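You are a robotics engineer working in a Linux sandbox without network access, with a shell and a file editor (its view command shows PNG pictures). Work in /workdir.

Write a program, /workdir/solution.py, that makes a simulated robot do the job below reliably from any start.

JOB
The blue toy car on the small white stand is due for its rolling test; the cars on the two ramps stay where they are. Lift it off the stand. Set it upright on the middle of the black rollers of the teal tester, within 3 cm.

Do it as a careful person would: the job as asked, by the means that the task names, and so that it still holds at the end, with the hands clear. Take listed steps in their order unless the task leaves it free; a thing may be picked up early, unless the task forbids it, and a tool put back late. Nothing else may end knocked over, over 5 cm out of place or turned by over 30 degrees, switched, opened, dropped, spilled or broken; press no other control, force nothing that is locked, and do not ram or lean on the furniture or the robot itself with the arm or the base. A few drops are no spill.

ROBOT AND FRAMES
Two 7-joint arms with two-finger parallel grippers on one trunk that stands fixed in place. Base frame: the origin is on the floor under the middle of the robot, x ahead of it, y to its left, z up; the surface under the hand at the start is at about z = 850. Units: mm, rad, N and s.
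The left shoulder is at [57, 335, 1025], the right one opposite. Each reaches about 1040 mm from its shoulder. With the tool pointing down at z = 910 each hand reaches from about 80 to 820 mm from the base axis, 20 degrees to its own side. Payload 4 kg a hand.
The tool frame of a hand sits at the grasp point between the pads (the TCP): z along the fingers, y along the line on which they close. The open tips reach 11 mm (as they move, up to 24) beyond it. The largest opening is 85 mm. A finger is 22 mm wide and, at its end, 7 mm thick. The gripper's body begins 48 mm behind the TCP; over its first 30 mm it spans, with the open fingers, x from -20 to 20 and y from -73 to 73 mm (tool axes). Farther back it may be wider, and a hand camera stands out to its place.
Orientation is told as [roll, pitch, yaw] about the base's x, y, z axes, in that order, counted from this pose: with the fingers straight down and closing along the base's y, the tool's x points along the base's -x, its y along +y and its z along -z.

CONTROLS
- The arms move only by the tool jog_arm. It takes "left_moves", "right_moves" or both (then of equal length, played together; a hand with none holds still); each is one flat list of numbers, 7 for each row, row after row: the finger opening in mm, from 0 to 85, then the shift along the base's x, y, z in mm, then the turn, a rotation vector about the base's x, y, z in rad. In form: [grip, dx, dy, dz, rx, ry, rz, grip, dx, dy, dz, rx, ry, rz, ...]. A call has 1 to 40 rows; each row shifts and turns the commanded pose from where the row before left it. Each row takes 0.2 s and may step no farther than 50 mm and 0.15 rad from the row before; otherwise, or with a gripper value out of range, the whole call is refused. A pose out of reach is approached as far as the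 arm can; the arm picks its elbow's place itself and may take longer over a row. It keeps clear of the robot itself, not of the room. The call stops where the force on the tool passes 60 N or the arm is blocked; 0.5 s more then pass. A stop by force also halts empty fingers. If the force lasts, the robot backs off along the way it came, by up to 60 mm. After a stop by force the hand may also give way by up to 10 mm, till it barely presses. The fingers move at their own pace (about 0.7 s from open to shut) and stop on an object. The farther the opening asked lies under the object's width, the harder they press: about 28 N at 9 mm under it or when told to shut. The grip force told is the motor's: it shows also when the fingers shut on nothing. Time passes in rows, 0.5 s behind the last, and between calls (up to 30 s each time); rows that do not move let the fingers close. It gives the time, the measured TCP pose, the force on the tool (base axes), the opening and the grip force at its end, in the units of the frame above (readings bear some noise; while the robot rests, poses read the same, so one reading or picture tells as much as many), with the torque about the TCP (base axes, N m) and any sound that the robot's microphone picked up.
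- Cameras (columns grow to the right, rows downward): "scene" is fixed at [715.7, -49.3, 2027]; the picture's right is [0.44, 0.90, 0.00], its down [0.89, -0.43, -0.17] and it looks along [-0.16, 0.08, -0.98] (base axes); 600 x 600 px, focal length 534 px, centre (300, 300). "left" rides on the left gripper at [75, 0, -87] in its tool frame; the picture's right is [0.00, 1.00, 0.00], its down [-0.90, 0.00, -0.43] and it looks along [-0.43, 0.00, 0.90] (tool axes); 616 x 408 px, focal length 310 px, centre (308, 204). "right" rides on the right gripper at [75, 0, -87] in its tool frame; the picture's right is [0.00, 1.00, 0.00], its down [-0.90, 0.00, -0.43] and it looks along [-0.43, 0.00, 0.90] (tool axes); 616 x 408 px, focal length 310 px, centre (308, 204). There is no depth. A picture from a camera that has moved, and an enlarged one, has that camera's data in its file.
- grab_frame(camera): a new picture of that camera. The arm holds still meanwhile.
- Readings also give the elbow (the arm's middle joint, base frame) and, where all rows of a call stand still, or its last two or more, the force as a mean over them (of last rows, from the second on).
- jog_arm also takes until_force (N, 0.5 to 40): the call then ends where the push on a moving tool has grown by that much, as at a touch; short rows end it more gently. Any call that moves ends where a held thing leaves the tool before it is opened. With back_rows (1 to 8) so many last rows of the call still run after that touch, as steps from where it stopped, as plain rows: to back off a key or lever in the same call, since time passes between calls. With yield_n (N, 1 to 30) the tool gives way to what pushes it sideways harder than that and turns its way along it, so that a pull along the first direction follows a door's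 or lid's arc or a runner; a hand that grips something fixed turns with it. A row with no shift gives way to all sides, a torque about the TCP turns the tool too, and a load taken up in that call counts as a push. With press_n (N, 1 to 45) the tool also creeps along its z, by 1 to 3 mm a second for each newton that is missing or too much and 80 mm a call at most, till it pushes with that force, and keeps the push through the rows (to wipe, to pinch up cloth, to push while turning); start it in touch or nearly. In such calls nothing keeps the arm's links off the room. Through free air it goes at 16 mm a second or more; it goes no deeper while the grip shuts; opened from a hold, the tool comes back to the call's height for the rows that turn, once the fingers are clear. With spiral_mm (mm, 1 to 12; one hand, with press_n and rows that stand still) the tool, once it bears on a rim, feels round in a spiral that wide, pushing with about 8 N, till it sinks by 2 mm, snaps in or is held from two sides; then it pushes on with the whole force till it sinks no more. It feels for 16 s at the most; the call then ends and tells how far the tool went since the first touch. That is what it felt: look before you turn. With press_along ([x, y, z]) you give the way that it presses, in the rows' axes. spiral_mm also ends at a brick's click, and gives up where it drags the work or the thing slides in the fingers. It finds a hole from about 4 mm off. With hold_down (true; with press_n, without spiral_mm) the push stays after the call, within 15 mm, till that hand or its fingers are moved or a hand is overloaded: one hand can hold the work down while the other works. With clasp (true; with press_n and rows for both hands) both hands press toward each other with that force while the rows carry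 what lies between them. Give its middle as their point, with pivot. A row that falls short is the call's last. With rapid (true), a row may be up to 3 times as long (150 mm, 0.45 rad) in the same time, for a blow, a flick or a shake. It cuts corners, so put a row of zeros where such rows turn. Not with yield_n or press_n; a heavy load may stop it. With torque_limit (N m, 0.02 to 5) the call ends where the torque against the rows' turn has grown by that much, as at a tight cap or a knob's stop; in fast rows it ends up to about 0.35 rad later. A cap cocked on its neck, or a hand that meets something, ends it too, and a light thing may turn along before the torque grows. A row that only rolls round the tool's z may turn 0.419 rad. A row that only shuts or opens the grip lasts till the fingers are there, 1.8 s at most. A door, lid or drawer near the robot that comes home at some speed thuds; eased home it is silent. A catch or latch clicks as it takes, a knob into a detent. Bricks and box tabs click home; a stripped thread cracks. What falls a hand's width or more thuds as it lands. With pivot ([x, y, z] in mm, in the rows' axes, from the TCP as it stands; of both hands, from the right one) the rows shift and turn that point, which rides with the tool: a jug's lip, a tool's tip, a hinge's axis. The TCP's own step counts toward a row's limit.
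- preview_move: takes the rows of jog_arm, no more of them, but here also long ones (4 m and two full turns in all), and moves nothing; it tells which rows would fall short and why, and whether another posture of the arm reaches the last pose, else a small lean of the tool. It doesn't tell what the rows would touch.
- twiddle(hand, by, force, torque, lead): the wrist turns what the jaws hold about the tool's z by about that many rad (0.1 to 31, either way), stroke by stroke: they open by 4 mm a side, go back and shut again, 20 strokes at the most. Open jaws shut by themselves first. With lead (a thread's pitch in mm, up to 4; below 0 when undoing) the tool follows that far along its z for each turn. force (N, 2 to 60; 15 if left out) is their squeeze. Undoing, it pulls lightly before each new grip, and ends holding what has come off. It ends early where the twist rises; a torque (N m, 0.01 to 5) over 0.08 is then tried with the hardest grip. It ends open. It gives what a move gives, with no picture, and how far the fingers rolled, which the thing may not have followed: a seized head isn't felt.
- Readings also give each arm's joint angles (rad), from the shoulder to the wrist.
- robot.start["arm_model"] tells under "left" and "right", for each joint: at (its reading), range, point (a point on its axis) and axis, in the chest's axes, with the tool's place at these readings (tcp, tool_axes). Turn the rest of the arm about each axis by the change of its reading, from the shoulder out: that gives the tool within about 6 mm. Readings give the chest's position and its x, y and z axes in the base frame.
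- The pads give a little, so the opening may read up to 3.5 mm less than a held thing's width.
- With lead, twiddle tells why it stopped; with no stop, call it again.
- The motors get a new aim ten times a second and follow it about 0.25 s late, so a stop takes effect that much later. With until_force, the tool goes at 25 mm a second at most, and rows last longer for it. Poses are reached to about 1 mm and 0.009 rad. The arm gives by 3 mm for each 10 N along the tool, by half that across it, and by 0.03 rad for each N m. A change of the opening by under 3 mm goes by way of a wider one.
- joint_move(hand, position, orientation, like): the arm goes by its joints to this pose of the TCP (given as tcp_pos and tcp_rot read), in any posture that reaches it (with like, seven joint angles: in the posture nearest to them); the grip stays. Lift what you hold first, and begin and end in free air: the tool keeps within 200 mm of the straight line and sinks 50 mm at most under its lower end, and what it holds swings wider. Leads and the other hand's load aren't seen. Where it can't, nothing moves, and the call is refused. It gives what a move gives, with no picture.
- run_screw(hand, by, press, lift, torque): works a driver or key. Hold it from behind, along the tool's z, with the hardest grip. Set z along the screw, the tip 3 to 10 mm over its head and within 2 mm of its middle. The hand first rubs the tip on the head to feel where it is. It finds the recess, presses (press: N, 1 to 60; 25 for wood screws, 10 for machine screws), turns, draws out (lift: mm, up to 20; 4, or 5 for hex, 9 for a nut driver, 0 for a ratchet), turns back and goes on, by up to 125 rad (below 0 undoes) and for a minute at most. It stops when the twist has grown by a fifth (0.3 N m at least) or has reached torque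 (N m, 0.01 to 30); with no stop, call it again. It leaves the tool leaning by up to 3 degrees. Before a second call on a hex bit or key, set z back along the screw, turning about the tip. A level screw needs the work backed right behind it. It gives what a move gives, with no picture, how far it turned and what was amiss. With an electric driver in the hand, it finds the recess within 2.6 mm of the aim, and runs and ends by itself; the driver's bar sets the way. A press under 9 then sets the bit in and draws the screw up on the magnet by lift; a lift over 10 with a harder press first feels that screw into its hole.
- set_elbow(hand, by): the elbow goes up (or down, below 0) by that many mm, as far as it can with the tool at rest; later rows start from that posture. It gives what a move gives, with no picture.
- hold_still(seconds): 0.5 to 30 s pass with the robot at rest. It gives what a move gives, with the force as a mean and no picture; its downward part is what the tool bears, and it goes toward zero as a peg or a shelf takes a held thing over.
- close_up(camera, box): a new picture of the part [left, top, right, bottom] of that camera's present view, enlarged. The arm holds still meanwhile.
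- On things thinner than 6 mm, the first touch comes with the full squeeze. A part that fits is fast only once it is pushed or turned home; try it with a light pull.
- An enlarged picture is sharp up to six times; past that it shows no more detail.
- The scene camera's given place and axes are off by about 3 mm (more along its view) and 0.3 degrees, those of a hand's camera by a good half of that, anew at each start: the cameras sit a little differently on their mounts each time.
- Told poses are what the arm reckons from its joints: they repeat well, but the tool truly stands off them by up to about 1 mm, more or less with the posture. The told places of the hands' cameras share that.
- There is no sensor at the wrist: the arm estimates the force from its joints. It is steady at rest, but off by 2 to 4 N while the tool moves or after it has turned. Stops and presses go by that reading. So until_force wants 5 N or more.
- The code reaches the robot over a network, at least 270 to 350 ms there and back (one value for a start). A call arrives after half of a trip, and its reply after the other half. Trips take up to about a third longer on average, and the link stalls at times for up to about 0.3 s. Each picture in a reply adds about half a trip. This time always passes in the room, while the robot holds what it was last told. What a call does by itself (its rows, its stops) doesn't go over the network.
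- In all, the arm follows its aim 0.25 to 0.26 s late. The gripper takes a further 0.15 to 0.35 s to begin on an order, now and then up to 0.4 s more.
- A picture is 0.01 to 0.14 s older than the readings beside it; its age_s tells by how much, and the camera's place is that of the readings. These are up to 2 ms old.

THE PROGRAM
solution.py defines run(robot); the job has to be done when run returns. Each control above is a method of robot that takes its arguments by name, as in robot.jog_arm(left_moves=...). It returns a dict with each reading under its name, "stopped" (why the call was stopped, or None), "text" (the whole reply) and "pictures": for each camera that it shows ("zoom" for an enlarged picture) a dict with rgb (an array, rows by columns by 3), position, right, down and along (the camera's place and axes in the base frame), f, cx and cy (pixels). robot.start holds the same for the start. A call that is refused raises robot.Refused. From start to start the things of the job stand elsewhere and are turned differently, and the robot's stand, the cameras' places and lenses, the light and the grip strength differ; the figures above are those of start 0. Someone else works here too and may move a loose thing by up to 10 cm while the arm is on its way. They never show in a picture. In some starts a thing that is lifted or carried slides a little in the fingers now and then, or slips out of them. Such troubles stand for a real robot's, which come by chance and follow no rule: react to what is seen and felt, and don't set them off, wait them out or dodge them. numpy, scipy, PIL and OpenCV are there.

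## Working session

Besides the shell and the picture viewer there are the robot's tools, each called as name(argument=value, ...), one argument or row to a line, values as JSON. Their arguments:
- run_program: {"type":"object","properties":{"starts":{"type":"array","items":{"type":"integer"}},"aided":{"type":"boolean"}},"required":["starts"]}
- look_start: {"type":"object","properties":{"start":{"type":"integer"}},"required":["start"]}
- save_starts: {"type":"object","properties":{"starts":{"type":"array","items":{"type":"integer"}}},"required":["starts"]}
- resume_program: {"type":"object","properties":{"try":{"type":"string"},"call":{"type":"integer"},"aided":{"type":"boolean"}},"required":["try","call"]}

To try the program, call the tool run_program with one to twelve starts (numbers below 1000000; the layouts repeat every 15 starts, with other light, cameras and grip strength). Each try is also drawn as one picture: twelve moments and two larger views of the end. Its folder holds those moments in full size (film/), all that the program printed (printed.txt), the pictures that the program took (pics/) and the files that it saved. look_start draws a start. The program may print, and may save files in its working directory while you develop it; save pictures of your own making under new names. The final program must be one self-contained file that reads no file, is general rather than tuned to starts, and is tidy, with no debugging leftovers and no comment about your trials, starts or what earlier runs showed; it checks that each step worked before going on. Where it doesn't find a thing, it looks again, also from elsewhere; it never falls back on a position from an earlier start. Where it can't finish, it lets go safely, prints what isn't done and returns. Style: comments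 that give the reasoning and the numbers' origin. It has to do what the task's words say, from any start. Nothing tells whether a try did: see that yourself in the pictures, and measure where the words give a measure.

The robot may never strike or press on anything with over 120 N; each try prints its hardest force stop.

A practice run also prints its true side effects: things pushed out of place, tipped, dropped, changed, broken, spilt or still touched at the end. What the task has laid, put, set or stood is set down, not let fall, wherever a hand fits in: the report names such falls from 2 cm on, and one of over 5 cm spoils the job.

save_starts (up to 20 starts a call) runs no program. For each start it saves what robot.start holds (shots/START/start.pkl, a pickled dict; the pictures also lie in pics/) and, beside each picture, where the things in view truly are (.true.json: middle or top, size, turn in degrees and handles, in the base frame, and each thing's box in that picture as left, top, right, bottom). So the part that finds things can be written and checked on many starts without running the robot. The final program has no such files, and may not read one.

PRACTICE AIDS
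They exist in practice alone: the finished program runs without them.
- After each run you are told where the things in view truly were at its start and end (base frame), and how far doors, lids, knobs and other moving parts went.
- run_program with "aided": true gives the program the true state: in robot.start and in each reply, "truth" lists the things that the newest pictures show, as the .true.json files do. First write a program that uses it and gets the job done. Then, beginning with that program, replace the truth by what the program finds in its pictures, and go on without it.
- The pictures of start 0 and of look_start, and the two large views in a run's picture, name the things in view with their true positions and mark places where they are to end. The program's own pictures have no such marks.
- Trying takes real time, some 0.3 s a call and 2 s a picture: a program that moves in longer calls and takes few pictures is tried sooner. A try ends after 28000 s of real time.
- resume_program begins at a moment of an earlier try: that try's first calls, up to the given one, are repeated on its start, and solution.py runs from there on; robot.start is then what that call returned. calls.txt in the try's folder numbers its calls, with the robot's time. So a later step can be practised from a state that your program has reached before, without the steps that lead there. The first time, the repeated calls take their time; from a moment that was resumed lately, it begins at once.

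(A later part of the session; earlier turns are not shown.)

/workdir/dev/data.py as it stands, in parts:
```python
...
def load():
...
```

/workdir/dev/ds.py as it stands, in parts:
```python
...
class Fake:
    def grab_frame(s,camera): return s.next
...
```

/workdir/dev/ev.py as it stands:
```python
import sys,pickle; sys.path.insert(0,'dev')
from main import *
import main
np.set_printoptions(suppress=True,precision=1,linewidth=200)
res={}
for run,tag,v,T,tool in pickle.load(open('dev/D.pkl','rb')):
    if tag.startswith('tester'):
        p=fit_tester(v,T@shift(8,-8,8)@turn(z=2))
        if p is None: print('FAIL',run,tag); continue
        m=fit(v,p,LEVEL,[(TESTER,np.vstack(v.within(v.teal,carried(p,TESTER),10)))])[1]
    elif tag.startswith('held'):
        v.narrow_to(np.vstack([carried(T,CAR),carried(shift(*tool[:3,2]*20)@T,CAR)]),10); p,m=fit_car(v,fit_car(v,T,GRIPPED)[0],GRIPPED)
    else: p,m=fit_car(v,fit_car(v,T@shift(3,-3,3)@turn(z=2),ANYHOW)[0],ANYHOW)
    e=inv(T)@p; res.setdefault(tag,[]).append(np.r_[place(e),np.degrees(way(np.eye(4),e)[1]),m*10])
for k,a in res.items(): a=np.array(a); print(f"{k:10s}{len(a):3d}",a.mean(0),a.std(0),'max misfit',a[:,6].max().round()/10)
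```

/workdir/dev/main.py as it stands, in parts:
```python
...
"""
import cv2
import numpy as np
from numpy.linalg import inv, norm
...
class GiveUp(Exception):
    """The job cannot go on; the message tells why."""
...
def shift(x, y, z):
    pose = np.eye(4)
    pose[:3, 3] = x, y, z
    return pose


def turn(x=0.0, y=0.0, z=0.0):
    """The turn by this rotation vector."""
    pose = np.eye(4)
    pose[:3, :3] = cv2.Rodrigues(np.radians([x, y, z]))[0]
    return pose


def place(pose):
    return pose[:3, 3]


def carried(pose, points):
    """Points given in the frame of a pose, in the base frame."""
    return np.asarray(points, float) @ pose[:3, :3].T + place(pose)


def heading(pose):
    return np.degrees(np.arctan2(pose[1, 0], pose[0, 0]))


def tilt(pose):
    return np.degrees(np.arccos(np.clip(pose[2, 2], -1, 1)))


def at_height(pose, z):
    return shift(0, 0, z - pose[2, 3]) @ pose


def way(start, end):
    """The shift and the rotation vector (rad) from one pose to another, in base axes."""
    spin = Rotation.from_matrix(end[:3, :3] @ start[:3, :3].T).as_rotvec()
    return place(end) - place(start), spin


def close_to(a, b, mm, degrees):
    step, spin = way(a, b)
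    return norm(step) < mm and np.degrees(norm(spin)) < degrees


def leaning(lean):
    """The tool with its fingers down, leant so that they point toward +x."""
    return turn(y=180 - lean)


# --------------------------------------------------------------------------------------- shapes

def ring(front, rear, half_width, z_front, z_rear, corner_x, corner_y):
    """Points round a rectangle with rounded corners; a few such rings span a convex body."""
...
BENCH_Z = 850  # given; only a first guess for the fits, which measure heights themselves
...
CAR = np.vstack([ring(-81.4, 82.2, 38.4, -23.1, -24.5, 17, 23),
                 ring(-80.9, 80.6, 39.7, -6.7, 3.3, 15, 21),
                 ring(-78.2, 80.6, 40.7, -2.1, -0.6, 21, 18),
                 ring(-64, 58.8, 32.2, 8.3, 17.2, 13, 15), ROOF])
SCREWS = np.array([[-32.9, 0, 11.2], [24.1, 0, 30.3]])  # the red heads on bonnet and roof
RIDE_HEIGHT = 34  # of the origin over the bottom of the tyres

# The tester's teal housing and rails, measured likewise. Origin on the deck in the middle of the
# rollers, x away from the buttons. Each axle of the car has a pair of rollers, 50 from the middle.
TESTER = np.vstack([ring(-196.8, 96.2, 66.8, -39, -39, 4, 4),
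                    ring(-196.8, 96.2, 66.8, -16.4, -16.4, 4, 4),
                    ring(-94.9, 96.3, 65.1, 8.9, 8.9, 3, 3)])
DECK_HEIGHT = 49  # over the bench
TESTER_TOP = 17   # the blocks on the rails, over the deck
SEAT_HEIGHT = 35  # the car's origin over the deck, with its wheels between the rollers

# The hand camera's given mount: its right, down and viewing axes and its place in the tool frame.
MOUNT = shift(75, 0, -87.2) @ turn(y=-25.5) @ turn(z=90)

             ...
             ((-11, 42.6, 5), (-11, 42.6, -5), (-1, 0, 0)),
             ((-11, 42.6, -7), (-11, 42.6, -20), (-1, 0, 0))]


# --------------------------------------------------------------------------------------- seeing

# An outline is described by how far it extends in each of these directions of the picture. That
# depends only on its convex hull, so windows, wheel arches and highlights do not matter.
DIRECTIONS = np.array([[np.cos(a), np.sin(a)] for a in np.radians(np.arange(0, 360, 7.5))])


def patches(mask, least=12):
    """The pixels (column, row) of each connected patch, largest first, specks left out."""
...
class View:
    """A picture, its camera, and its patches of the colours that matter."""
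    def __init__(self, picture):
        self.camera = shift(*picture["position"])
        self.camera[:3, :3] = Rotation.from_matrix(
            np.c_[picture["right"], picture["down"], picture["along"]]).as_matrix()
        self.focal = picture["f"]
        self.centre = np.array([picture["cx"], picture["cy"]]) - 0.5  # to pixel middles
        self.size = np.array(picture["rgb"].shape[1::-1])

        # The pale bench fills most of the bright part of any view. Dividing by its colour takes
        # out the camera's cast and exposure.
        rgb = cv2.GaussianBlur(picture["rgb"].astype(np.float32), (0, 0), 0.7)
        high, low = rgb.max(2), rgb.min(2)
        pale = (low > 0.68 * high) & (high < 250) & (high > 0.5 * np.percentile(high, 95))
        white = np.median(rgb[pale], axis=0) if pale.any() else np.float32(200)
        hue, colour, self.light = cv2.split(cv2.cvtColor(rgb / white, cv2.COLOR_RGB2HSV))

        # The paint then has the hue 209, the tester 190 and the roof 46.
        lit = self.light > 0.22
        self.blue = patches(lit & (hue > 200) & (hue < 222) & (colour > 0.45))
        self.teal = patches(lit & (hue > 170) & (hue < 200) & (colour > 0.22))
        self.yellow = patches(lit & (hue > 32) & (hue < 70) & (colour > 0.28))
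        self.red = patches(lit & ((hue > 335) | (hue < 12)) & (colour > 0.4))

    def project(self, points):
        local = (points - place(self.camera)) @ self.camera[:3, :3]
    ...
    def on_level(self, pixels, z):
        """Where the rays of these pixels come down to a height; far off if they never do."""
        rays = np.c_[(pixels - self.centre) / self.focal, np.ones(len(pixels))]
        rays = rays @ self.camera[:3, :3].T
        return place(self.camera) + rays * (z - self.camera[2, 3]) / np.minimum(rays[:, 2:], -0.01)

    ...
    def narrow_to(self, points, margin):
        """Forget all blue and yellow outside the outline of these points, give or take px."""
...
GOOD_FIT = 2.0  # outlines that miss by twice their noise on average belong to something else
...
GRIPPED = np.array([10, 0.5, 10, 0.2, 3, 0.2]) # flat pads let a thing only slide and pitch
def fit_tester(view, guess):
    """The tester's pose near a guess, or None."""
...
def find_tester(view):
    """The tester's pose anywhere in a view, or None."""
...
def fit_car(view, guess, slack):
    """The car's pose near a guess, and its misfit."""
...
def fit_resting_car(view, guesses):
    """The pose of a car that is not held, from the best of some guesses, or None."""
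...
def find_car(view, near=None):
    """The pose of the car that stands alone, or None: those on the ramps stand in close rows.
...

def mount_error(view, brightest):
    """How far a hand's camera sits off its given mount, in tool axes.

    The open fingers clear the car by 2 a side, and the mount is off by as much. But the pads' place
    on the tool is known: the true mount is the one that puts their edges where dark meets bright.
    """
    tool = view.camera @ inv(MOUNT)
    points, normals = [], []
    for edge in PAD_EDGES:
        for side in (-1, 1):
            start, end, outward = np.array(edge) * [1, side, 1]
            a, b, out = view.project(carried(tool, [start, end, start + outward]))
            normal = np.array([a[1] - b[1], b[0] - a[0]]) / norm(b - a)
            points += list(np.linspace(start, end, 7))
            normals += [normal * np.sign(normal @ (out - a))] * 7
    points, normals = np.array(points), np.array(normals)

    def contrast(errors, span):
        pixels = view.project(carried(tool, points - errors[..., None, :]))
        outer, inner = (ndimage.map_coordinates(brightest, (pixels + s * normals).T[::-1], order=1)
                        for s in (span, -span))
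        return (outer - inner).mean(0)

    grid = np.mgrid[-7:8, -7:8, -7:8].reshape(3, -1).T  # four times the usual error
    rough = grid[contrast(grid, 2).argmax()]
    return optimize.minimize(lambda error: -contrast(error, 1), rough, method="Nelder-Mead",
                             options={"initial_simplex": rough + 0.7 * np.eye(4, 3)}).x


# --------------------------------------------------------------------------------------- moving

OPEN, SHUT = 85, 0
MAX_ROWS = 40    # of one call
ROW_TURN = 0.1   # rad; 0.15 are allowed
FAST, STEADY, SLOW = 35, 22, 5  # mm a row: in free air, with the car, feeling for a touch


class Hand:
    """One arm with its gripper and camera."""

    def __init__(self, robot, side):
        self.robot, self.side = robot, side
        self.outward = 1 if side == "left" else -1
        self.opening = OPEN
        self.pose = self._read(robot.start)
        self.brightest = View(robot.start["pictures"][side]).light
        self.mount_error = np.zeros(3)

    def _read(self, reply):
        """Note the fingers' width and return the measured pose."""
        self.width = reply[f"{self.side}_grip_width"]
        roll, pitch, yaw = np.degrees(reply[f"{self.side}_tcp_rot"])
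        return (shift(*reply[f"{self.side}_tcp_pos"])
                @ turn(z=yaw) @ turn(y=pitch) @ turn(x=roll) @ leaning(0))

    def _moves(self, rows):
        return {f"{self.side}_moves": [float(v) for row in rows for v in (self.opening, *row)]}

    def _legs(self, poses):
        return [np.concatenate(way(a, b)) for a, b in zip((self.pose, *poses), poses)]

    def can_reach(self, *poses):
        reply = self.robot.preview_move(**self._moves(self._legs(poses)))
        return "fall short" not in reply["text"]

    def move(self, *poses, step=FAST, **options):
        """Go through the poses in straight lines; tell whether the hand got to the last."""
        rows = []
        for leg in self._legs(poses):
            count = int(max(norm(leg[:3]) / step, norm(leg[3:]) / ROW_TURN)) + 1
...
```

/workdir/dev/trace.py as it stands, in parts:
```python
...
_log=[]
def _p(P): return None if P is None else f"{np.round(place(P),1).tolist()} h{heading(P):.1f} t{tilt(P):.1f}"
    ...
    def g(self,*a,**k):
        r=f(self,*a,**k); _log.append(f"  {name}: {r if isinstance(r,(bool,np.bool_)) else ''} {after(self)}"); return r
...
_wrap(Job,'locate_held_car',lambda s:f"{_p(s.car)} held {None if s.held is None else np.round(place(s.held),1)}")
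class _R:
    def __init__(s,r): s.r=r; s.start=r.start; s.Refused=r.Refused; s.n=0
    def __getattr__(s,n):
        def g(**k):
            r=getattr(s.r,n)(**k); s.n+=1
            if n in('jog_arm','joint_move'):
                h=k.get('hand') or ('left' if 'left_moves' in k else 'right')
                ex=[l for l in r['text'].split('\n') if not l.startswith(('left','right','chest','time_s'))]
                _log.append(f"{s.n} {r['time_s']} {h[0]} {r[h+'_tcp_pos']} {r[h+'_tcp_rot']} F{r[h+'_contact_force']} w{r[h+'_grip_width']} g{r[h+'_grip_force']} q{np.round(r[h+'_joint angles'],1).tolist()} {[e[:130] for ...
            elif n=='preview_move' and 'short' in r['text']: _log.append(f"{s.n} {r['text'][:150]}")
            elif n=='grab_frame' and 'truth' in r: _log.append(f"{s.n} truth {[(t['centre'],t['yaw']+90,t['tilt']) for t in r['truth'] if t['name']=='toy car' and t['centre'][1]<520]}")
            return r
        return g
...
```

View /tmp/m.png

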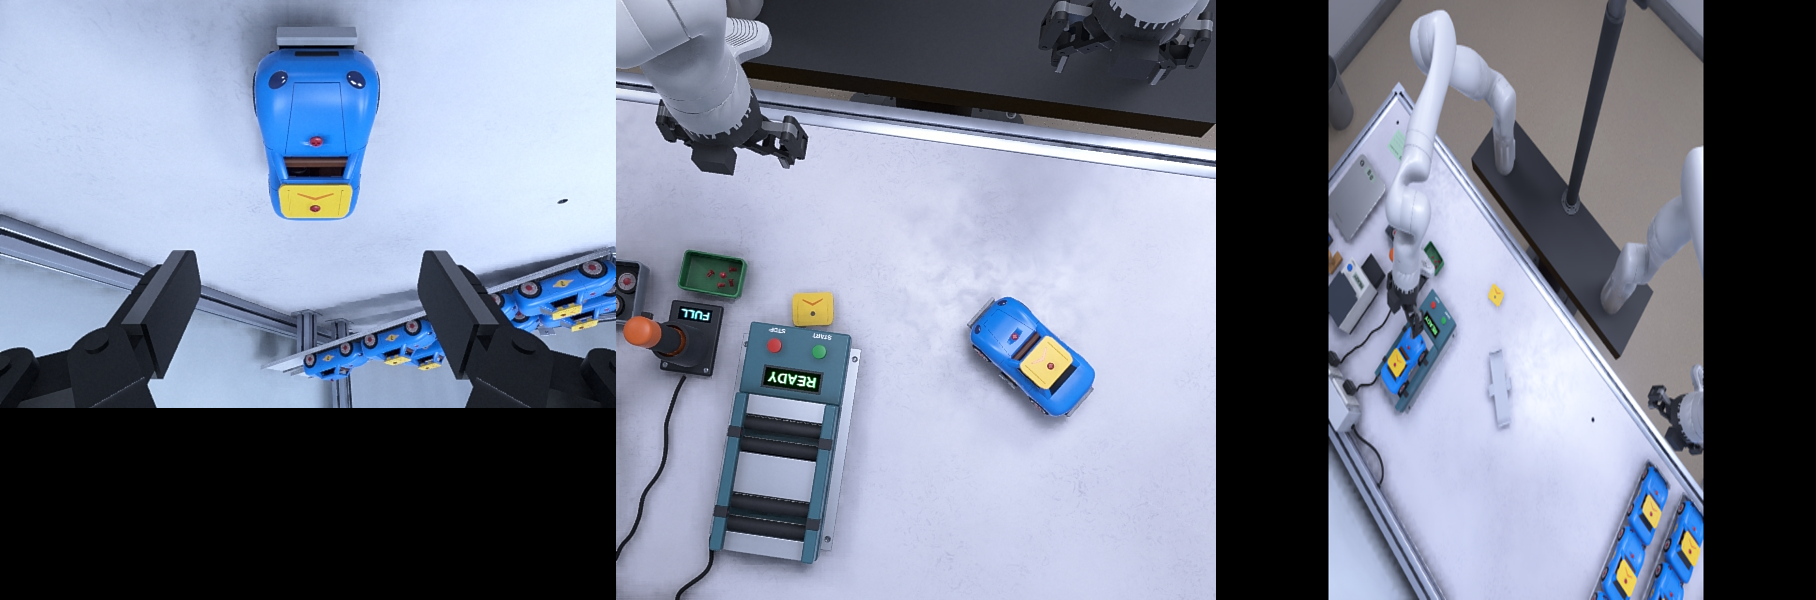

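```bash
cd /workdir && python3 - <<'EOF'
s=open('dev/main.py').read()
def rep(a,b):
    global s
    assert s.count(a)==1,a
    s=s.replace(a,b)
rep('''import cv2
import numpy as np''','''from collections import namedtuple
from itertools import product

import cv2
import numpy as np''')
rep('''RIDE_HEIGHT = 34  # of the origin over the bottom of the tyres
''','''TYRES = np.array(list(product((-50, 50), (-42, 42), [-34])))  # their outer lower edges
''')
a=s.index('TESTER = np.vstack'); b=s.index('DECK_HEIGHT =')
s=s[:a]+'''TESTER = np.vstack([ring(-195, 98.3, 67.4, -33, -33, 4, 4),
                    ring(-195, 98.3, 67.4, -18, -18, 4, 4),
                    ring(-97, 98, 65, 8, 8, 3, 3)])
'''+s[b:]
rep('''
# The hand camera's given mount''','''
# Opposite corners of boxes that the gripper keeps out of. The stand's is about the car on it.
TESTER_BOX = np.array([(-198, -70, -60), (101, 70, 9)])
STAND_BOX = np.array([(-93, -47, -80), (93, 47, -24)])

# The hand camera's given mount''')
rep('''             ((-11, 42.6, -7), (-11, 42.6, -20), (-1, 0, 0))]
''','''             ((-11, 42.6, -7), (-11, 42.6, -20), (-1, 0, 0))]


def gripper(opening):
    """The outer corners of the fingertips, knuckles, camera and wrist, in the tool frame."""
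    half = opening / 2
    tip = 11 + (85 - opening) / 3  # the tips swing outward as they close
    corners = [(11, half + 7, tip), (-11, half + 7, tip), (20, half + 31, -48),
               (-20, half + 31, -48), (100, 22, -80), (47, 47, -130), (-47, 47, -130)]
    return np.vstack([corners, np.multiply(corners, [1, -1, 1])])
''')
rep('''        self.red = patches(lit & ((hue > 335) | (hue < 12)) & (colour > 0.4))
''','''        self.red = patches(lit & ((hue > 335) | (hue < 12)) & (colour > 0.4))
        self.bare = (self.light > 0.55) & (colour < 0.18)  # the bench, also in soft shadow
''')
rep('''def mount_error(view''','''def find_free_spots(view):
    """Bare places on the bench with room for the car in any heading: its half diagonal is 92."""
    bare = cv2.medianBlur(view.bare.astype(np.uint8), 5)
    room = ndimage.distance_transform_edt(np.pad(bare, 1))[1:-1, 1:-1]
    room *= (view.camera[2, 3] - BENCH_Z) / view.focal
    return view.on_level(np.argwhere(room > 115)[:, ::-1], BENCH_Z)


def mount_error(view''')
a=s.index('# --------------------------------------------------------------------------------------- moving')
s=s[:a]+'''# --------------------------------------------------------------------------------------- moving

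OPEN, SHUT = 85, 0
MAX_ROWS = 40    # of one call
ROW_TURN = 0.1   # rad; 0.15 are allowed
FAST, STEADY, SLOW = 35, 22, 5  # mm a row: in free air, with the car, feeling for a touch
TRAVEL_Z = BENCH_Z + 240  # fingertips clear the bench's tallest thing, a screwdriver of 213
WRIST, WRIST_REACH = 310, 730  # the given reach of 1040, split at the wrist as in the arm's model


class Hand:
    """One arm with its gripper and camera."""

    def __init__(self, robot, side):
        self.robot, self.side = robot, side
        self.outward = 1 if side == "left" else -1
        self.shoulder = shift(57, 335 * self.outward, 1025)  # given
        self.opening = OPEN
        self.pose = self._read(robot.start)
        self.brightest = View(robot.start["pictures"][side]).light
        self.mount_error = np.zeros(3)

    def _read(self, reply):
        """Note the fingers' width and return the measured pose."""
        self.width = reply[f"{self.side}_grip_width"]
        roll, pitch, yaw = np.degrees(reply[f"{self.side}_tcp_rot"])
        return (shift(*reply[f"{self.side}_tcp_pos"])
                @ turn(z=yaw) @ turn(y=pitch) @ turn(x=roll) @ leaning(0))

    def _moves(self, rows):
        return {f"{self.side}_moves": [float(v) for row in rows for v in (self.opening, *row)]}

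    def _legs(self, poses):
        return [np.concatenate(way(a, b)) for a, b in zip((self.pose, *poses), poses)]

    def is_long_enough(self, *poses):
        return all(norm(way(self.shoulder, backed_off(p, WRIST))[0]) < WRIST_REACH for p in poses)

    def route(self, target, *onward):
        """A way to a pose from which the arm can go on through further ones, or None.

        Longer ways lead over everything on the bench. If the wrist would meet its stop, it first
        rolls a third of a turn, so that it then goes the other way round.
        """
        start, end = (at_height(p, max(p[2, 3], TRAVEL_Z)) for p in (self.pose, target))
        for roll in (0, 120, -120):
            path = [start, start @ turn(z=roll), end, target]
            if roll == 0 and close_to(start, end, 120, 30):
                path = [target]
            reply = self.robot.preview_move(**self._moves(self._legs([*path, *onward])))
            if "fall short" not in reply["text"]:
                return path
        return None

    def travel(self, target):
        path = self.route(target)
        return path is not None and self.move(*path)

    def move(self, *poses, step=FAST, **options):
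        """Go through the poses in straight lines; tell whether the hand got to the last."""
        rows = []
        for leg in self._legs(poses):
            count = int(max(norm(leg[:3]) / step, norm(leg[3:]) / ROW_TURN)) + 1
            rows += [leg / count] * count
        for first in range(0, len(rows), MAX_ROWS):
            reply = self.robot.jog_arm(**self._moves(rows[first:first + MAX_ROWS]), **options)
            if reply["stopped"]:
                break
        measured = self._read(reply)
        arrived = not reply["stopped"] and close_to(measured, poses[-1], 5, 3)
        self.pose = poses[-1] if arrived else measured  # the next rows count from here
        return arrived

    def park(self):
        """Swing out to the hand's own side, away from the work and the scene camera's view."""
        x, y, _ = way(self.shoulder, self.pose)[0]
        if np.degrees(np.arctan2(y, x)) * self.outward < 15:
            spot = self.shoulder @ turn(z=20 * self.outward) @ shift(300, 0, 0)
            if not self.travel(at_height(spot, TRAVEL_Z + 40) @ leaning(0)):
                print(f"The {self.side} hand did not get all the way aside.")

    def set_fingers(self, opening):
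        self.opening = opening
        self._read(self.robot.jog_arm(**self._moves([np.zeros(6)])))

    def holds_something(self):
        return self.opening == SHUT and self.width > 25  # half of the car's thinnest way

    def look(self):
        """A new view from this hand, with the camera's mount corrected."""
        view = View(self.robot.grab_frame(camera=self.side)["pictures"][self.side])
        # Counting the next move from this very reading cancels the arm's own error of place.
        self.pose = view.camera @ inv(MOUNT)
        if self.width > OPEN - 0.5:
            # Only the fingers stay dark in all views, so dark things behind them drop out.
            self.brightest = np.maximum(self.brightest, view.light)
            self.mount_error = mount_error(view, np.minimum(self.brightest, 1))
        view.camera = self.pose @ shift(*self.mount_error) @ MOUNT
        return view


# ------------------------------------------------------------------------------------- gripping

# The tool's pose in the car's frame, the car's width there, the fingers' opening around it, and
# the rolls about its long axis with which the car can be put down from this grip.
Grip = namedtuple("Grip", "pose width opening rolls")

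# Leans of the tool, from the nose's side if above 0. Straight down, the tester is out of reach;
# past 40, the gripper's body meets the car.
LEANS = (30, 40, 15, -30, -40, -15, 0)


def grips(car):
    """The ways to hold the car from the side that is up, the best first."""
    roll = 90 * round(np.degrees(np.arctan2(car[2, 1], car[2, 2])) / 90)

    def around(middle, width, leans, rolls):
        """Grips with the middle of the pads' last 22 at this point, the camera on either side."""
        swing = (OPEN - width) / 3
        for flip, lean in product((0, 180), leans):
            pose = shift(*middle) @ turn(x=-roll) @ leaning(lean) @ turn(z=flip + 180 * (lean < 0))
            yield Grip(backed_off(pose, swing), width, min(width + 14, OPEN), rolls)

    if roll == 0:
        # Across the doors, as deep as the stand's lips allow, since the car may slide. From the
        # rear the gripper's body leans over the roof, so the pads stay farther back and higher.
        yield from around((0, 0, -7), 81, LEANS[:3], [0])
        yield from around((10, 0, -3), 81, LEANS[3:], [0])
        # Across the cabin the fingers need no room beside the car, and can lean more for reach.
        yield from around((15, 0, 27), 58, LEANS + (55, -55), [0])
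    elif abs(roll) == 90:
        # Across roof and floor. Within 55 of upright, the car settles on its wheels.
        yield from around((10, 12 * np.sign(roll), 3), 56, LEANS, [38 * np.sign(roll)])
    else:
        # From its roof it gets as far as its side, once tipped by more than 40.
        yield from around((0, 0, -10), 81, LEANS, [125, -125])


def standing_on(car, z):
    """The car moved up or down so that its lowest point is at this height."""
    return shift(0, 0, z - carried(car, np.vstack([CAR, TYRES]))[:, 2].min()) @ car


# -------------------------------------------------------------------------------------- the job

CLEARANCE = 20  # under the carried tyres, enough for the car to slide a little
OVERVIEW = 170  # this far back from its grip, the hand sees the car even if it was moved
HOVER = 50      # this far back, the fingertips are just over the car's shoulders
ATTEMPTS = 20   # the car may slip out several times running, and a fallen one takes a few moves


class Job:
    def __init__(self, robot):
        self.robot = robot
        self.first_view = View(robot.start["pictures"]["scene"])
        self.hands = [Hand(robot, "right"), Hand(robot, "left")]
        self.hand = self.hands[0]
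        self.tester = None
        self.car = None     # where it was last seen
        self.stand = None   # where it was first gripped
        self.held = None    # its pose in the tool's frame while it is gripped
        self.blocked = []   # tool poses at which a grip has failed

    def do(self):
        self.tester = self.search("the tester", find_tester, self.first_view)
        self.car = self.search("the car on the stand", find_car, self.first_view)
        if self.tester[1, 3] > 0:
            self.hands.reverse()
        self.use(self.hands[0])
        self.measure_tester()
        for _ in range(ATTEMPTS):
            self.move_car()
            self.let_go()
            self.locate_car()
            if self.car_is_seated():
                off = norm(place(inv(self.tester) @ self.car)[:2])
                print(f"Done: the car stands on the rollers, {off:.0f} mm from their middle.")
                return
            print("The car is not on the rollers yet; going on from where it is now.")
        raise GiveUp(f"{ATTEMPTS} attempts failed")

    def use(self, hand):
        self.hand = hand
        for other in self.hands:
            if other is not hand:
                other.park()

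    # Looking.

    def scene_view(self):
        return View(self.robot.grab_frame(camera="scene")["pictures"]["scene"])

    def search(self, name, find, first_view):
        """Look for a thing: in this view, from above with the arms aside, then with the hand."""
        def views():
            yield first_view
            yield self.scene_view()
            for hand in self.hands:
                hand.park()
            yield self.scene_view()
            for bearing in (0, 25, 50):
                swung = self.hand.shoulder @ turn(z=-bearing * self.hand.outward)
                if self.hand.travel(at_height(swung @ shift(560, 0, 0), TRAVEL_Z) @ leaning(15)):
                    yield self.hand.look()

        for view in views():
            pose = find(view)
            if pose is not None:
                return pose
        raise GiveUp(f"{name} is nowhere to be seen")

    def measure_tester(self):
        """The rails leave the car 8 a side, less than the scene camera may be off: look closer."""
        middle = self.tester @ shift(-50, 0, 0)  # of the whole housing
        if middle[0, 0] < 0:
            middle = middle @ turn(z=180)
        for back, lean in ((105, 15), (130, 22), (80, 10)):  # all of it shows above the fingers
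            if self.hand.travel(at_height(middle @ shift(-back, 0, 0) @ leaning(lean), TRAVEL_Z)):
                pose = fit_tester(self.hand.look(), self.tester)
                if pose is not None:
                    self.tester = pose
                    return
        raise GiveUp("the hand's camera does not see the tester's rollers free")

    def locate_car(self):
        """Find the car anew; it may have been moved or have fallen since the last look."""
        view, last = self.hand.look(), self.car
        pose = fit_resting_car(view, [last])
        if pose is None:
            pose = self.search("the car", lambda other: find_car(other, last), view)
        self.car = pose

    def locate_held_car(self):
        """See how the car hangs in the fingers."""
        view = self.hand.look()
        self.car = self.hand.pose @ self.held
        # The cars on the ramps show right behind this one, which slides out along the fingers.
        # What is left of them beside its cabin doubles the misfit.
        slid = self.hand.pose @ shift(0, 0, 20) @ self.held
        view.narrow_to(np.vstack([carried(self.car, CAR), carried(slid, CAR)]), 10)
        pose, misfit = fit_car(view, fit_car(view, self.car, GRIPPED)[0], GRIPPED)
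        if misfit < 2 * GOOD_FIT:
            self.car, self.held = pose, inv(self.hand.pose) @ pose

    def car_is_seated(self):
        """Level, in line and with the wheels down between the rollers: far inside the 3 cm."""
        car = inv(self.tester) @ self.car
        x, y, z = place(car)
        in_line = abs(car[1, 0]) < np.sin(np.radians(10))
        return np.hypot(x, y) < 12 and abs(z - SEAT_HEIGHT) < 6 and tilt(car) < 6 and in_line

    # Planning.

    def on_bench(self, car):
        return standing_on(car, self.tester[2, 3] - DECK_HEIGHT)

    def aloft(self, car):
        """The car just high enough to pass over the tester, so that it cannot fall far."""
        return standing_on(car, self.tester[2, 3] + TESTER_TOP + CLEARANCE)

    def has_room(self, car, grip):
        """Whether the gripper, on its way to this grip, misses the bench, tester and stand."""
        points = np.vstack([carried(backed_off(car @ grip.pose, back), gripper(grip.opening))
                            for back in (0, 15, 30, HOVER)])
        for frame, (low, high) in ((self.tester, TESTER_BOX), (self.stand, STAND_BOX)):
            if frame is not None:
                local = carried(inv(frame), points)
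                if ((low < local) & (local < high)).all(axis=1).any():
                    return False
        return points[:, 2].min() > self.tester[2, 3] - DECK_HEIGHT + 5

    def seats(self, grip):
        """The car's poses on the rollers, either way round, if this grip holds it upright."""
        seat = self.tester @ shift(0, 0, SEAT_HEIGHT)
        return [seat, seat @ turn(z=180)] if 0 in grip.rolls else []

    def stopovers(self, grip):
        """Poses on a free spot that both arms reach; first those with the fingers pointing ahead."""
        spots = find_free_spots(self.first_view)
        nearest = spots[np.argsort(norm(spots - [self.tester[0, 3] - 150, 0, BENCH_Z], axis=1))[:1]]
        poses = [self.on_bench(shift(*spot) @ turn(z=yaw) @ turn(x=roll))
                 for spot, yaw, roll in product(nearest, range(0, 360, 45), grip.rolls)]
        return sorted(poses, key=lambda car: -(car @ grip.pose)[0, 2])[:3]

    def plan(self):
        """A hand, a grip and a goal: the rollers if possible, else a stopover for a better grip."""
        for goals, hand, grip in product((self.seats, self.stopovers), self.hands, grips(self.car)):
            tool = self.car @ grip.pose
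            failed = [other for other in self.blocked if norm(way(tool, other)[0]) < 20]
            if len(failed) >= 3 or any(close_to(tool, other, 20, 5) for other in failed):
                continue
            picking = [backed_off(tool, OVERVIEW), tool, self.aloft(self.car) @ grip.pose]
            if not (hand.is_long_enough(*picking) and self.has_room(self.car, grip)):
                continue
            for goal in goals(grip):
                placing = [self.aloft(goal) @ grip.pose, goal @ grip.pose]
                if hand.is_long_enough(*placing) and self.has_room(goal, grip):
                    self.use(hand)
                    path = hand.route(*picking, *placing)
                    if path is not None:
                        return path, grip, goal
        raise GiveUp("neither hand finds a way to grip and move the car")

    # Handling.

    def move_car(self):
        """Take the car to its next goal; break off as soon as a step has not worked."""
        path, grip, goal = self.plan()
        hand, planned = self.hand, self.car
        if hand.move(*path):
            self.locate_car()
            if not (close_to(self.car, planned, 40, 20) and self.has_room(self.car, grip)):
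                return
            if self.pick(grip):
                self.blocked = []
                if self.carry(grip, goal):
                    self.set_down(goal)
                return
        self.blocked.append(self.car @ grip.pose)

    def pick(self, grip):
        """Line up over the car by eye and grip it; tell whether the fingers hold it as meant."""
        hand = self.hand
        hand.opening = grip.opening
        for _ in range(4):
            if not hand.move(backed_off(self.car @ grip.pose, HOVER), step=STEADY):
                return False
            self.locate_car()
            hover = backed_off(self.car @ grip.pose, HOVER)
            if not close_to(hand.pose, hover, 20, 15):
                return False
            # The doors leave the fingers 2 a side, so the sideways error has to be small.
            if abs((inv(hover) @ hand.pose)[1, 3]) < 1.0 and close_to(hand.pose, hover, 4, 2):
                break
        # 8 N is twice what the force reading is off by in motion.
        hand.move(hover, self.car @ grip.pose, step=SLOW, until_force=8)
        if not close_to(hand.pose, self.car @ grip.pose, 6, 3):
            return False
        hand.set_fingers(SHUT)
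        self.held = inv(grip.pose)
        if self.stand is None:
            self.stand = self.car
        return abs(hand.width - grip.width) < 8

    def carry(self, grip, goal):
        """Lift the car and bring it over its goal; tell whether it is there, still well held."""
        hand = self.hand
        for below in (self.car, goal):
            arrived = hand.move(self.aloft(below) @ inv(self.held), step=STEADY)
            self.car = hand.pose @ self.held
            if not arrived or abs(hand.width - grip.width) >= 8:
                return False
            self.locate_held_car()
        return True

    def set_down(self, goal):
        """Lower the car until something bears it; aiming a little too deep makes sure of that."""
        hand = self.hand
        for depth in (4, 8, 12, 16):
            before, target = hand.pose, shift(0, 0, -depth) @ goal @ inv(self.held)
            free = hand.move(at_height(target, before[2, 3]), target, step=SLOW, until_force=6)
            self.car = hand.pose @ self.held
            # A stop well above the goal may be an error of the force reading; a real one repeats.
            borne = self.car[2, 3] < goal[2, 3] + 5 or close_to(before, hand.pose, 3, 3)
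            if (borne and not free) or not hand.holds_something():
                break
        self.held = None

    def let_go(self):
        """Open the fingers, though never on a car in mid-air, and draw back to see the car."""
        hand = self.hand
        if self.held is not None and hand.holds_something():
            self.set_down(self.on_bench(hand.pose @ self.held))
        self.held = None
        if hand.holds_something():
            hand.set_fingers(min(hand.width + 14, OPEN))
        distance = OVERVIEW - (inv(hand.pose) @ self.car)[2, 3]
        if distance > 30 and hand.pose[2, 3] < TRAVEL_Z - 30:
            hand.move(backed_off(hand.pose, min(distance, OVERVIEW)), step=STEADY)
        if hand.opening != OPEN:
            hand.set_fingers(OPEN)


def run(robot):
    job = Job(robot)
    try:
        job.do()
    except (GiveUp, robot.Refused) as reason:
        if job.hand.opening != OPEN:
            job.let_go()
        print(f"Not done: the car is not set on the rollers ({reason}).")
'''
rep('''    return turn(y=180 - lean)
''','''    return turn(y=180 - lean)


def backed_off(tool, distance):
    return tool @ shift(0, 0, -distance)
''')
open('dev/main.py','w').write(s)
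t=open('dev/trace.py').read()
t=t.replace("class _R:","""_plan=Job.plan
def _plan2(self):
    r=_plan(self); g=r[1]; _log.append(f"  PLAN {self.hand.side} w{g.width} z{g.pose[:3,2].round(2)} x{g.pose[:3,0].round(2)} legs{len(r[0])} goal {_p(r[2])}"); return r
Job.plan=_plan2
class _R:""")
open('dev/trace.py','w').write(t)
EOF
cat > dev/stage.py <<'EOF'

# ---- development: let the car fall at points of its way, to practise picking it up again
FRACS=[[.55,.7,.85,.25],[.62,.77,.12,.93],[.66,.73,.2,.81],[.58,.69,.4,.75]]
def _do(self):
    self.tester = self.search("the tester", find_tester, self.first_view)
    self.car = self.search("the car on the stand", find_car, self.first_view)
    self.use(self.hands[0]); self.measure_tester()
    fr=FRACS[int(self.robot.start['pictures']['scene']['rgb'].sum())%len(FRACS)]
    carry=Job.carry
    for f in fr:
        def drop(self,grip,goal):
            h=self.hand; a=self.aloft(self.stand); b=self.aloft(goal)
            if abs(heading(b))>90: a=a@turn(z=180)
            a=a@grip.pose; b=b@grip.pose
            h.move(self.aloft(self.car)@grip.pose,a)
            if not h.holds_something(): return False
            leg=np.concatenate(way(a,b))/17; k=int(round(f*17)); rows=[]
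            for i in range(min(k+5,17)): rows+=[85 if k<=i<k+3 else 0,*leg]
            r=self.robot.jog_arm(**{h.side+'_moves':[float(v) for v in rows+[0,0,0,0,0,0,0]]}); h.pose=h._read(r); h.set_fingers(0); h.look(); self.car=h.pose@self.held
            return False
        _log.append(f'DROP {f}'); Job.carry=drop; self.move_car(); Job.carry=carry; self.let_go(); self.locate_car(); line=[_p(inv(self.tester)@self.car)]
        for n in range(7):
            if self.car_is_seated(): break
            self.move_car(); self.let_go(); self.locate_car(); line.append('seated' if self.car_is_seated() else _p(inv(self.tester)@self.car))
        print(f,' -> '.join(line))
        if not self.car_is_seated(): return
Job.do=_do
EOF
python3 dev/ev.py | grep tester; cat dev/main.py dev/stage.py dev/trace.py > solution.py; python3 -c "
import pickle,solution as s
for i in range(0,20,3):
    v=s.View(pickle.load(open(f'shots/{i}/start.pkl','rb'))['pictures']['scene']); T=s.find_tester(v); p=s.find_free_spots(v); print(s.place(T).round(),len(p),p[s.norm(p-[T[0,3]-150,0,850],axis=1).argmin()].round())"
```

```text
tester     10 [ 1.1 -0.1 -0.7 -0.   0.1 -0.1  5. ] [0.8 0.6 1.2 0.  0.  0.1 0.4] max misfit 0.6
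tester4     6 [-0.6  0.1  0.6 -0.   0.  -0.4  2.4] [1.3 1.3 1.2 0.  0.  0.8 0.7] max misfit 0.3
[ 829. -216.  890.] 45299 [726. -32. 850.]
[ 837. -165.  893.] 1589 [740.  19. 850.]
[ 790. -172.  905.] 19472 [699.   9. 850.]
[ 776. -170.  900.] 14482 [686.  15. 850.]
[ 782. -113.  893.] 24563 [743.  68. 850.]
[ 838. -216.  900.] 29232 [746. -33. 850.]
[ 841. -174.  887.] 44114 [751.  17. 850.]
```

run_program(
  starts=[36,34,30,35],
  aided=true,
)

```text
start 36: the program ran to its end; ended at 31 s after 18 calls; force stops 0; side effects: car tipped; car was dropped, not set down; picture: runs/011_start36/film.png
truly, at the start (base frame, mm): toy car middle [587.0, 142.0, 915.0], turned -35.0 degrees; tester rollers top [785.0, -165.0, 899.0], turned -90.0 degrees; car roof middle [432.0, 711.0, 933.0], turned -90.0 degrees; roof screw middle [438.0, 711.0, 935.0], turned -90.0 degrees; bonnet screw middle [385.0, 712.0, 907.0], turned -90.0 degrees; front left wheel middle [373.0, 675.0, 878.0], turned to 0.1 degrees (shut 0.0, open 360.0); toy car middle [419.0, 711.0, 904.0], turned -90.0 degrees; rear left wheel middle [472.0, 674.0, 894.0], turned to 0.1 degrees (shut 0.0, open 360.0); front left wheel middle [535.0, 675.0, 905.0], turned to 0.3 degrees (shut 0.0, open 360.0); bonnet screw middle [547.0, 711.0, 933.0], turned -90.0 degrees; direction switch middle [615.0, -315.0, 1039.0], slid to -5.0 (shut -5.0, open 5.0); car roof middle [594.0, 711.0, 959.0], turned -90.0 degrees; car roof middle [404.0, 849.0, 933.0], turned -91.0 degrees; roof screw middle [410.0, 849.0, 935.0], turned -91.0 degrees; front left wheel middle [345.0, 813.0, 878.0], turned to 0.1 degrees (shut 0.0, open 360.0); roof screw middle [600.0, 711.0, 961.0], turned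 -90.0 degrees
truly, at the end (base frame, mm): toy car middle [693.0, 65.0, 880.0], turned 128.0 degrees; tester rollers top [785.0, -165.0, 899.0], turned -90.0 degrees; cordless screwdriver middle [635.0, -315.0, 975.0], turned -90.0 degrees; first test roller middle [722.0, -165.0, 894.0], turned to 0.0 degrees (shut 0.0, open 360.0); second test roller middle [749.0, -165.0, 894.0], turned to 0.0 degrees (shut 0.0, open 360.0); start button middle [619.0, -135.0, 887.0], slid to -0.0 (shut 0.0, open 3.0); stop button middle [619.0, -195.0, 887.0], slid to -0.0 (shut 0.0, open 3.0); third test roller middle [822.0, -165.0, 894.0], turned to 0.0 degrees (shut 0.0, open 360.0); fourth test roller middle [849.0, -165.0, 894.0], turned to 0.0 degrees (shut 0.0, open 360.0); car roof middle [432.0, 711.0, 933.0], turned -90.0 degrees; roof screw middle [438.0, 711.0, 935.0], turned -90.0 degrees; front right wheel middle [674.0, 4.0, 878.0], turned to -0.2 degrees (shut 0.0, open 360.0); bonnet screw middle [385.0, 712.0, 907.0], turned -90.0 degrees; front left wheel middle [373.0, 675.0, 878.0], turned to 0.1 degrees (shut 0.0, open 360.0); rear right wheel middle [747.0, 61.0, 916.0], turned to -235.7 degrees (shut 0.0, open 360.0); toy car middle [419.0, 711.0, 904.0], turned -90.0 degrees
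truly, parts that move: front left wheel turns from 0 (shut) to 360 (open) degrees: 0.1 at the start, 0.1 to 0.1 on the way, 0.1 at the end; rear left wheel turns from 0 (shut) to 360 (open) degrees: 0.1 at the start, 0.1 to 0.1 on the way, 0.1 at the end; front left wheel turns from 0 (shut) to 360 (open) degrees: 0.3 at the start, 0.3 to 0.3 on the way, 0.3 at the end; direction switch slides from -5 (shut) to 5 (open) mm: -5 at the start, -5 to -5 on the way, -5 at the end; front left wheel turns from 0 (shut) to 360 (open) degrees: 0.1 at the start, 0.1 to 0.1 on the way, 0.1 at the end; stop button slides from 0 (shut) to 3 (open) mm: -0 at the start, -0 to -0 on the way, -0 at the end; start button slides from 0 (shut) to 3 (open) mm: -0 at the start, -0 to -0 on the way, -0 at the end; first test roller turns from 0 (shut) to 360 (open) degrees: 0 at the start, 0 to 0 on the way, 0 at the end
Not done: the car is not set on the rollers (neither hand finds a way to grip and move the car).

start 34: the program ran to its end; ended at 30 s after 17 calls; force stops 0; side effects: none; picture: runs/011_start34/film.png
truly, at the start (base frame, mm): toy car middle [637.0, 192.0, 915.0], turned -35.0 degrees; tester rollers top [835.0, -115.0, 899.0], turned -90.0 degrees; spare screw middle [570.0, -226.0, 858.0], turned 10.0 degrees; spare screw middle [580.0, -238.0, 859.0], turned -55.0 degrees; spare screw middle [589.0, -225.0, 858.0], turned -70.0 degrees; parts tray middle [582.0, -250.0, 862.0], turned -92.0 degrees; spare screw middle [580.0, -256.0, 858.0], turned -130.0 degrees; cordless screwdriver middle [685.0, -265.0, 975.0], turned -90.0 degrees; spare screw middle [594.0, -238.0, 858.0], turned 15.0 degrees; car roof middle [451.0, 15.0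, 853.0], turned -80.0 degrees; stop button middle [669.0, -145.0, 887.0], slid to -0.0 (shut 0.0, open 3.0); start button middle [669.0, -85.0, 887.0], slid to -0.0 (shut 0.0, open 3.0); spare wheel middle [608.0, -365.0, 860.0], turned -82.0 degrees; car roof middle [482.0, 761.0, 933.0], turned -90.0 degrees; bonnet screw middle [435.0, 762.0, 907.0], turned -90.0 degrees; front left wheel middle [423.0, 725.0, 878.0], turned to 0.1 degrees (shut 0.0, open 360.0)
truly, at the end (base frame, mm): toy car middle [869.0, -64.0, 938.0], turned 11.0 degrees; tester rollers top [835.0, -115.0, 899.0], turned -90.0 degrees; car roof middle [865.0, -47.0, 965.0], turned 11.0 degrees; roof screw middle [864.0, -40.0, 966.0], turned 11.0 degrees; bonnet screw middle [875.0, -96.0, 947.0], turned 11.0 degrees; cordless screwdriver middle [685.0, -265.0, 975.0], turned -90.0 degrees; front right wheel middle [843.0, -119.0, 919.0], turned to -68.9 degrees (shut 0.0, open 360.0); first test roller middle [772.0, -115.0, 894.0], turned to 0.0 degrees (shut 0.0, open 360.0); rear right wheel middle [824.0, -20.0, 919.0], turned to -97.8 degrees (shut 0.0, open 360.0); second test roller middle [799.0, -115.0, 894.0], turned to 0.0 degrees (shut 0.0, open 360.0); third test roller middle [872.0, -115.0, 894.0], turned to 0.0 degrees (shut 0.0, open 360.0); fourth test roller middle [899.0, -115.0, 894.0], turned to -274.9 degrees (shut 0.0, open 360.0); parts tray middle [582.0, -250.0, 862.0], turned -92.0 degrees; charging dock cord middle [883.0, -292.0, 855.0]; car roof middle [482.0, 761.0, 933.0], turned -90.0 degrees; bonnet screw middle [435.0, 762.0, 907.0], turned -90.0 degrees
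truly, parts that move: stop button slides from 0 (shut) to 3 (open) mm: -0 at the start, -0 to -0 on the way, -0 at the end; start button slides from 0 (shut) to 3 (open) mm: -0 at the start, -0 to -0 on the way, -0 at the end; front left wheel turns from 0 (shut) to 360 (open) degrees: 0.1 at the start, 0 to 0.1 on the way, 0.1 at the end; first test roller turns from 0 (shut) to 360 (open) degrees: 0 at the start, 0 to 0 on the way, 0 at the end; second test roller turns from 0 (shut) to 360 (open) degrees: 0 at the start, 0 to 0 on the way, 0 at the end; third test roller turns from 0 (shut) to 360 (open) degrees: 0 at the start, 0 to 0 on the way, 0 at the end; fourth test roller turns from 0 (shut) to 360 (open) degrees: 0 at the start, -274.9 to 0 on the way, -274.9 at the end; front right wheel turns from 0 (shut) to 360 (open) degrees: 0 at the start, -68.9 to 0 on the way, -68.9 at the end
Not done: the car is not set on the rollers (neither hand finds a way to grip and move the car).

start 30: the program ran to its end; ended at 176 s after 108 calls; force stops 0; side effects: none; picture: runs/011_start30/film.png
truly, at the start (base frame, mm): toy car middle [637.0, 92.0, 915.0], turned -35.0 degrees; tester rollers top [835.0, -215.0, 899.0], turned -90.0 degrees; car roof middle [482.0, 661.0, 933.0], turned -90.0 degrees; roof screw middle [488.0, 661.0, 935.0], turned -90.0 degrees; bonnet screw middle [435.0, 662.0, 907.0], turned -90.0 degrees; car roof middle [521.0, -86.0, 853.0], turned -80.0 degrees; front left wheel middle [423.0, 625.0, 878.0], turned to 0.1 degrees (shut 0.0, open 360.0); toy car middle [469.0, 661.0, 904.0], turned -90.0 degrees; spare screw middle [589.0, -325.0, 858.0], turned -70.0 degrees; spare screw middle [580.0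, -338.0, 859.0], turned -55.0 degrees; parts tray middle [582.0, -350.0, 862.0], turned -92.0 degrees; rear left wheel middle [522.0, 624.0, 894.0], turned to 0.1 degrees (shut 0.0, open 360.0); spare screw middle [594.0, -338.0, 858.0], turned 15.0 degrees; cordless screwdriver middle [685.0, -365.0, 975.0], turned -90.0 degrees; start button middle [669.0, -185.0, 887.0], slid to -0.0 (shut 0.0, open 3.0); stop button middle [669.0, -245.0, 887.0], slid to -0.0 (shut 0.0, open 3.0)
truly, at the end (base frame, mm): toy car middle [835.0, -217.0, 934.0], turned -90.0 degrees; bonnet screw middle [802.0, -217.0, 942.0], turned -90.0 degrees; car roof middle [853.0, -217.0, 961.0], turned -90.0 degrees; roof screw middle [859.0, -217.0, 961.0], turned -90.0 degrees; front right wheel middle [786.0, -180.0, 916.0], turned to 150.3 degrees (shut 0.0, open 360.0); front left wheel middle [786.0, -254.0, 916.0], turned to 707.4 degrees (shut 0.0, open 360.0); first test roller middle [772.0, -215.0, 894.0], turned to 0.2 degrees (shut 0.0, open 360.0); cordless screwdriver middle [685.0, -365.0, 975.0], turned -90.0 degrees; second test roller middle [799.0, -215.0, 894.0], turned to -0.7 degrees (shut 0.0, open 360.0); start button middle [669.0, -185.0, 887.0], slid to -0.0 (shut 0.0, open 3.0); rear right wheel middle [886.0, -180.0, 916.0], turned to -106.5 degrees (shut 0.0, open 360.0); third test roller middle [872.0, -215.0, 894.0], turned to -0.8 degrees (shut 0.0, open 360.0); fourth test roller middle [899.0, -215.0, 894.0], turned to 0.7 degrees (shut 0.0, open 360.0); car roof middle [482.0, 661.0, 933.0], turned -90.0 degrees; parts tray middle [582.0, -350.0, 862.0], turned -92.0 degrees; roof screw middle [488.0, 661.0, 935.0], turned -90.0 degrees
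truly, parts that move: front left wheel turns from 0 (shut) to 360 (open) degrees: 0.1 at the start, 0.1 to 707.4 on the way, 707.4 at the end; rear left wheel turns from 0 (shut) to 360 (open) degrees: 0.1 at the start, -36.6 to 35.5 on the way, -36.6 at the end; start button slides from 0 (shut) to 3 (open) mm: -0 at the start, -0 to -0 on the way, -0 at the end; stop button slides from 0 (shut) to 3 (open) mm: -0 at the start, -0 to -0 on the way, -0 at the end; first test roller turns from 0 (shut) to 360 (open) degrees: 0 at the start, 0 to 0.2 on the way, 0.2 at the end; second test roller turns from 0 (shut) to 360 (open) degrees: 0 at the start, -0.7 to 0 on the way, -0.7 at the end; third test roller turns from 0 (shut) to 360 (open) degrees: 0 at the start, -0.8 to 0.1 on the way, -0.8 at the end; fourth test roller turns from 0 (shut) to 360 (open) degrees: 0 at the start, 0 to 0.7 on the way, 0.7 at the end
0.55 [-104.9, 125.8, -11.6] h2.1 t0.1 -> seated
0.7 [-29.1, 31.0, 38.0] h1.5 t5.6 -> seated
0.85 [-2.6, 1.7, 37.0] h-0.1 t0.1
0.25 [-137.1, 208.6, -7.8] h23.1 t3.2 -> seated

start 35: the program ran to its end; ended at 37 s after 23 calls; force stops 0; side effects: car tipped; car was dropped, not set down; picture: runs/011_start35/film.png
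truly, at the start (base frame, mm): toy car middle [587.0, 142.0, 915.0], turned -35.0 degrees; tester rollers top [785.0, -165.0, 899.0], turned -90.0 degrees; direction switch middle [615.0, -315.0, 1039.0], slid to -5.0 (shut -5.0, open 5.0); car roof middle [597.0, 156.0, 941.0], turned -35.0 degrees; roof screw middle [601.0, 162.0, 942.0], turned -35.0 degrees; bonnet screw middle [568.0, 115.0, 923.0], turned -35.0 degrees; front right wheel middle [529.0, 123.0, 897.0], turned to 0.0 degrees (shut 0.0, open 360.0); cordless screwdriver middle [635.0, -315.0, 975.0], turned -90.0 degrees; spare screw middle [520.0, -276.0, 858.0], turned 10.0 degrees; spare screw middle [530.0, -288.0, 859.0], turned -55.0 degrees; spare screw middle [539.0, -275.0, 858.0], turned -70.0 degrees; rear right wheel middle [586.0, 205.0, 897.0], turned to 0.0 degrees (shut 0.0, open 360.0); parts tray middle [532.0, -300.0, 862.0], turned -92.0 degrees; spare screw middle [530.0, -306.0, 858.0], turned -130.0 degrees; spare screw middle [544.0, -288.0, 858.0], turned 15.0 degrees; stop button middle [619.0, -195.0, 887.0], slid to -0.0 (shut 0.0, open 3.0)
truly, at the end (base frame, mm): toy car middle [671.0, 18.0, 888.0], turned 115.0 degrees; tester rollers top [785.0, -165.0, 899.0], turned -90.0 degrees; front right wheel middle [627.0, -3.0, 929.0], turned to -9.4 degrees (shut 0.0, open 360.0); car roof middle [511.0, -49.0, 853.0], turned -90.0 degrees; start button middle [619.0, -135.0, 887.0], slid to -0.0 (shut 0.0, open 3.0); bonnet screw middle [644.0, -3.0, 884.0], turned 115.0 degrees; front left wheel middle [613.0, 27.0, 863.0], turned to 13.2 degrees (shut 0.0, open 360.0); stop button middle [619.0, -195.0, 887.0], slid to -0.0 (shut 0.0, open 3.0); rear right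 wheel middle [717.0, 40.0, 929.0], turned to 61.7 degrees (shut 0.0, open 360.0); car roof middle [697.0, 4.0, 876.0], turned 115.0 degrees; roof screw middle [703.0, 6.0, 876.0], turned 115.0 degrees; direction switch middle [615.0, -315.0, 1039.0], slid to -5.0 (shut -5.0, open 5.0); first test roller middle [722.0, -165.0, 894.0], turned to 0.0 degrees (shut 0.0, open 360.0); cordless screwdriver middle [635.0, -315.0, 975.0], turned -90.0 degrees; rear left wheel middle [704.0, 69.0, 863.0], turned to -128.4 degrees (shut 0.0, open 360.0); second test roller middle [749.0, -165.0, 894.0], turned to 0.0 degrees (shut 0.0, open 360.0)
truly, parts that move: direction switch slides from -5 (shut) to 5 (open) mm: -5 at the start, -5 to -5 on the way, -5 at the end; front right wheel turns from 0 (shut) to 360 (open) degrees: 0 at the start, -11.9 to 14.2 on the way, -9.4 at the end; rear right wheel turns from 0 (shut) to 360 (open) degrees: 0 at the start, 0 to 65.2 on the way, 61.7 at the end; stop button slides from 0 (shut) to 3 (open) mm: -0 at the start, -0 to -0 on the way, -0 at the end; start button slides from 0 (shut) to 3 (open) mm: -0 at the start, -0 to -0 on the way, -0 at the end; first test roller turns from 0 (shut) to 360 (open) degrees: 0 at the start, 0 to 0 on the way, 0 at the end; second test roller turns from 0 (shut) to 360 (open) degrees: 0 at the start, 0 to 0 on the way, 0 at the end; third test roller turns from 0 (shut) to 360 (open) degrees: 0 at the start, 0 to 0 on the way, 0 at the end
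Not done: the car is not set on the rollers (neither hand finds a way to grip and move the car).
```

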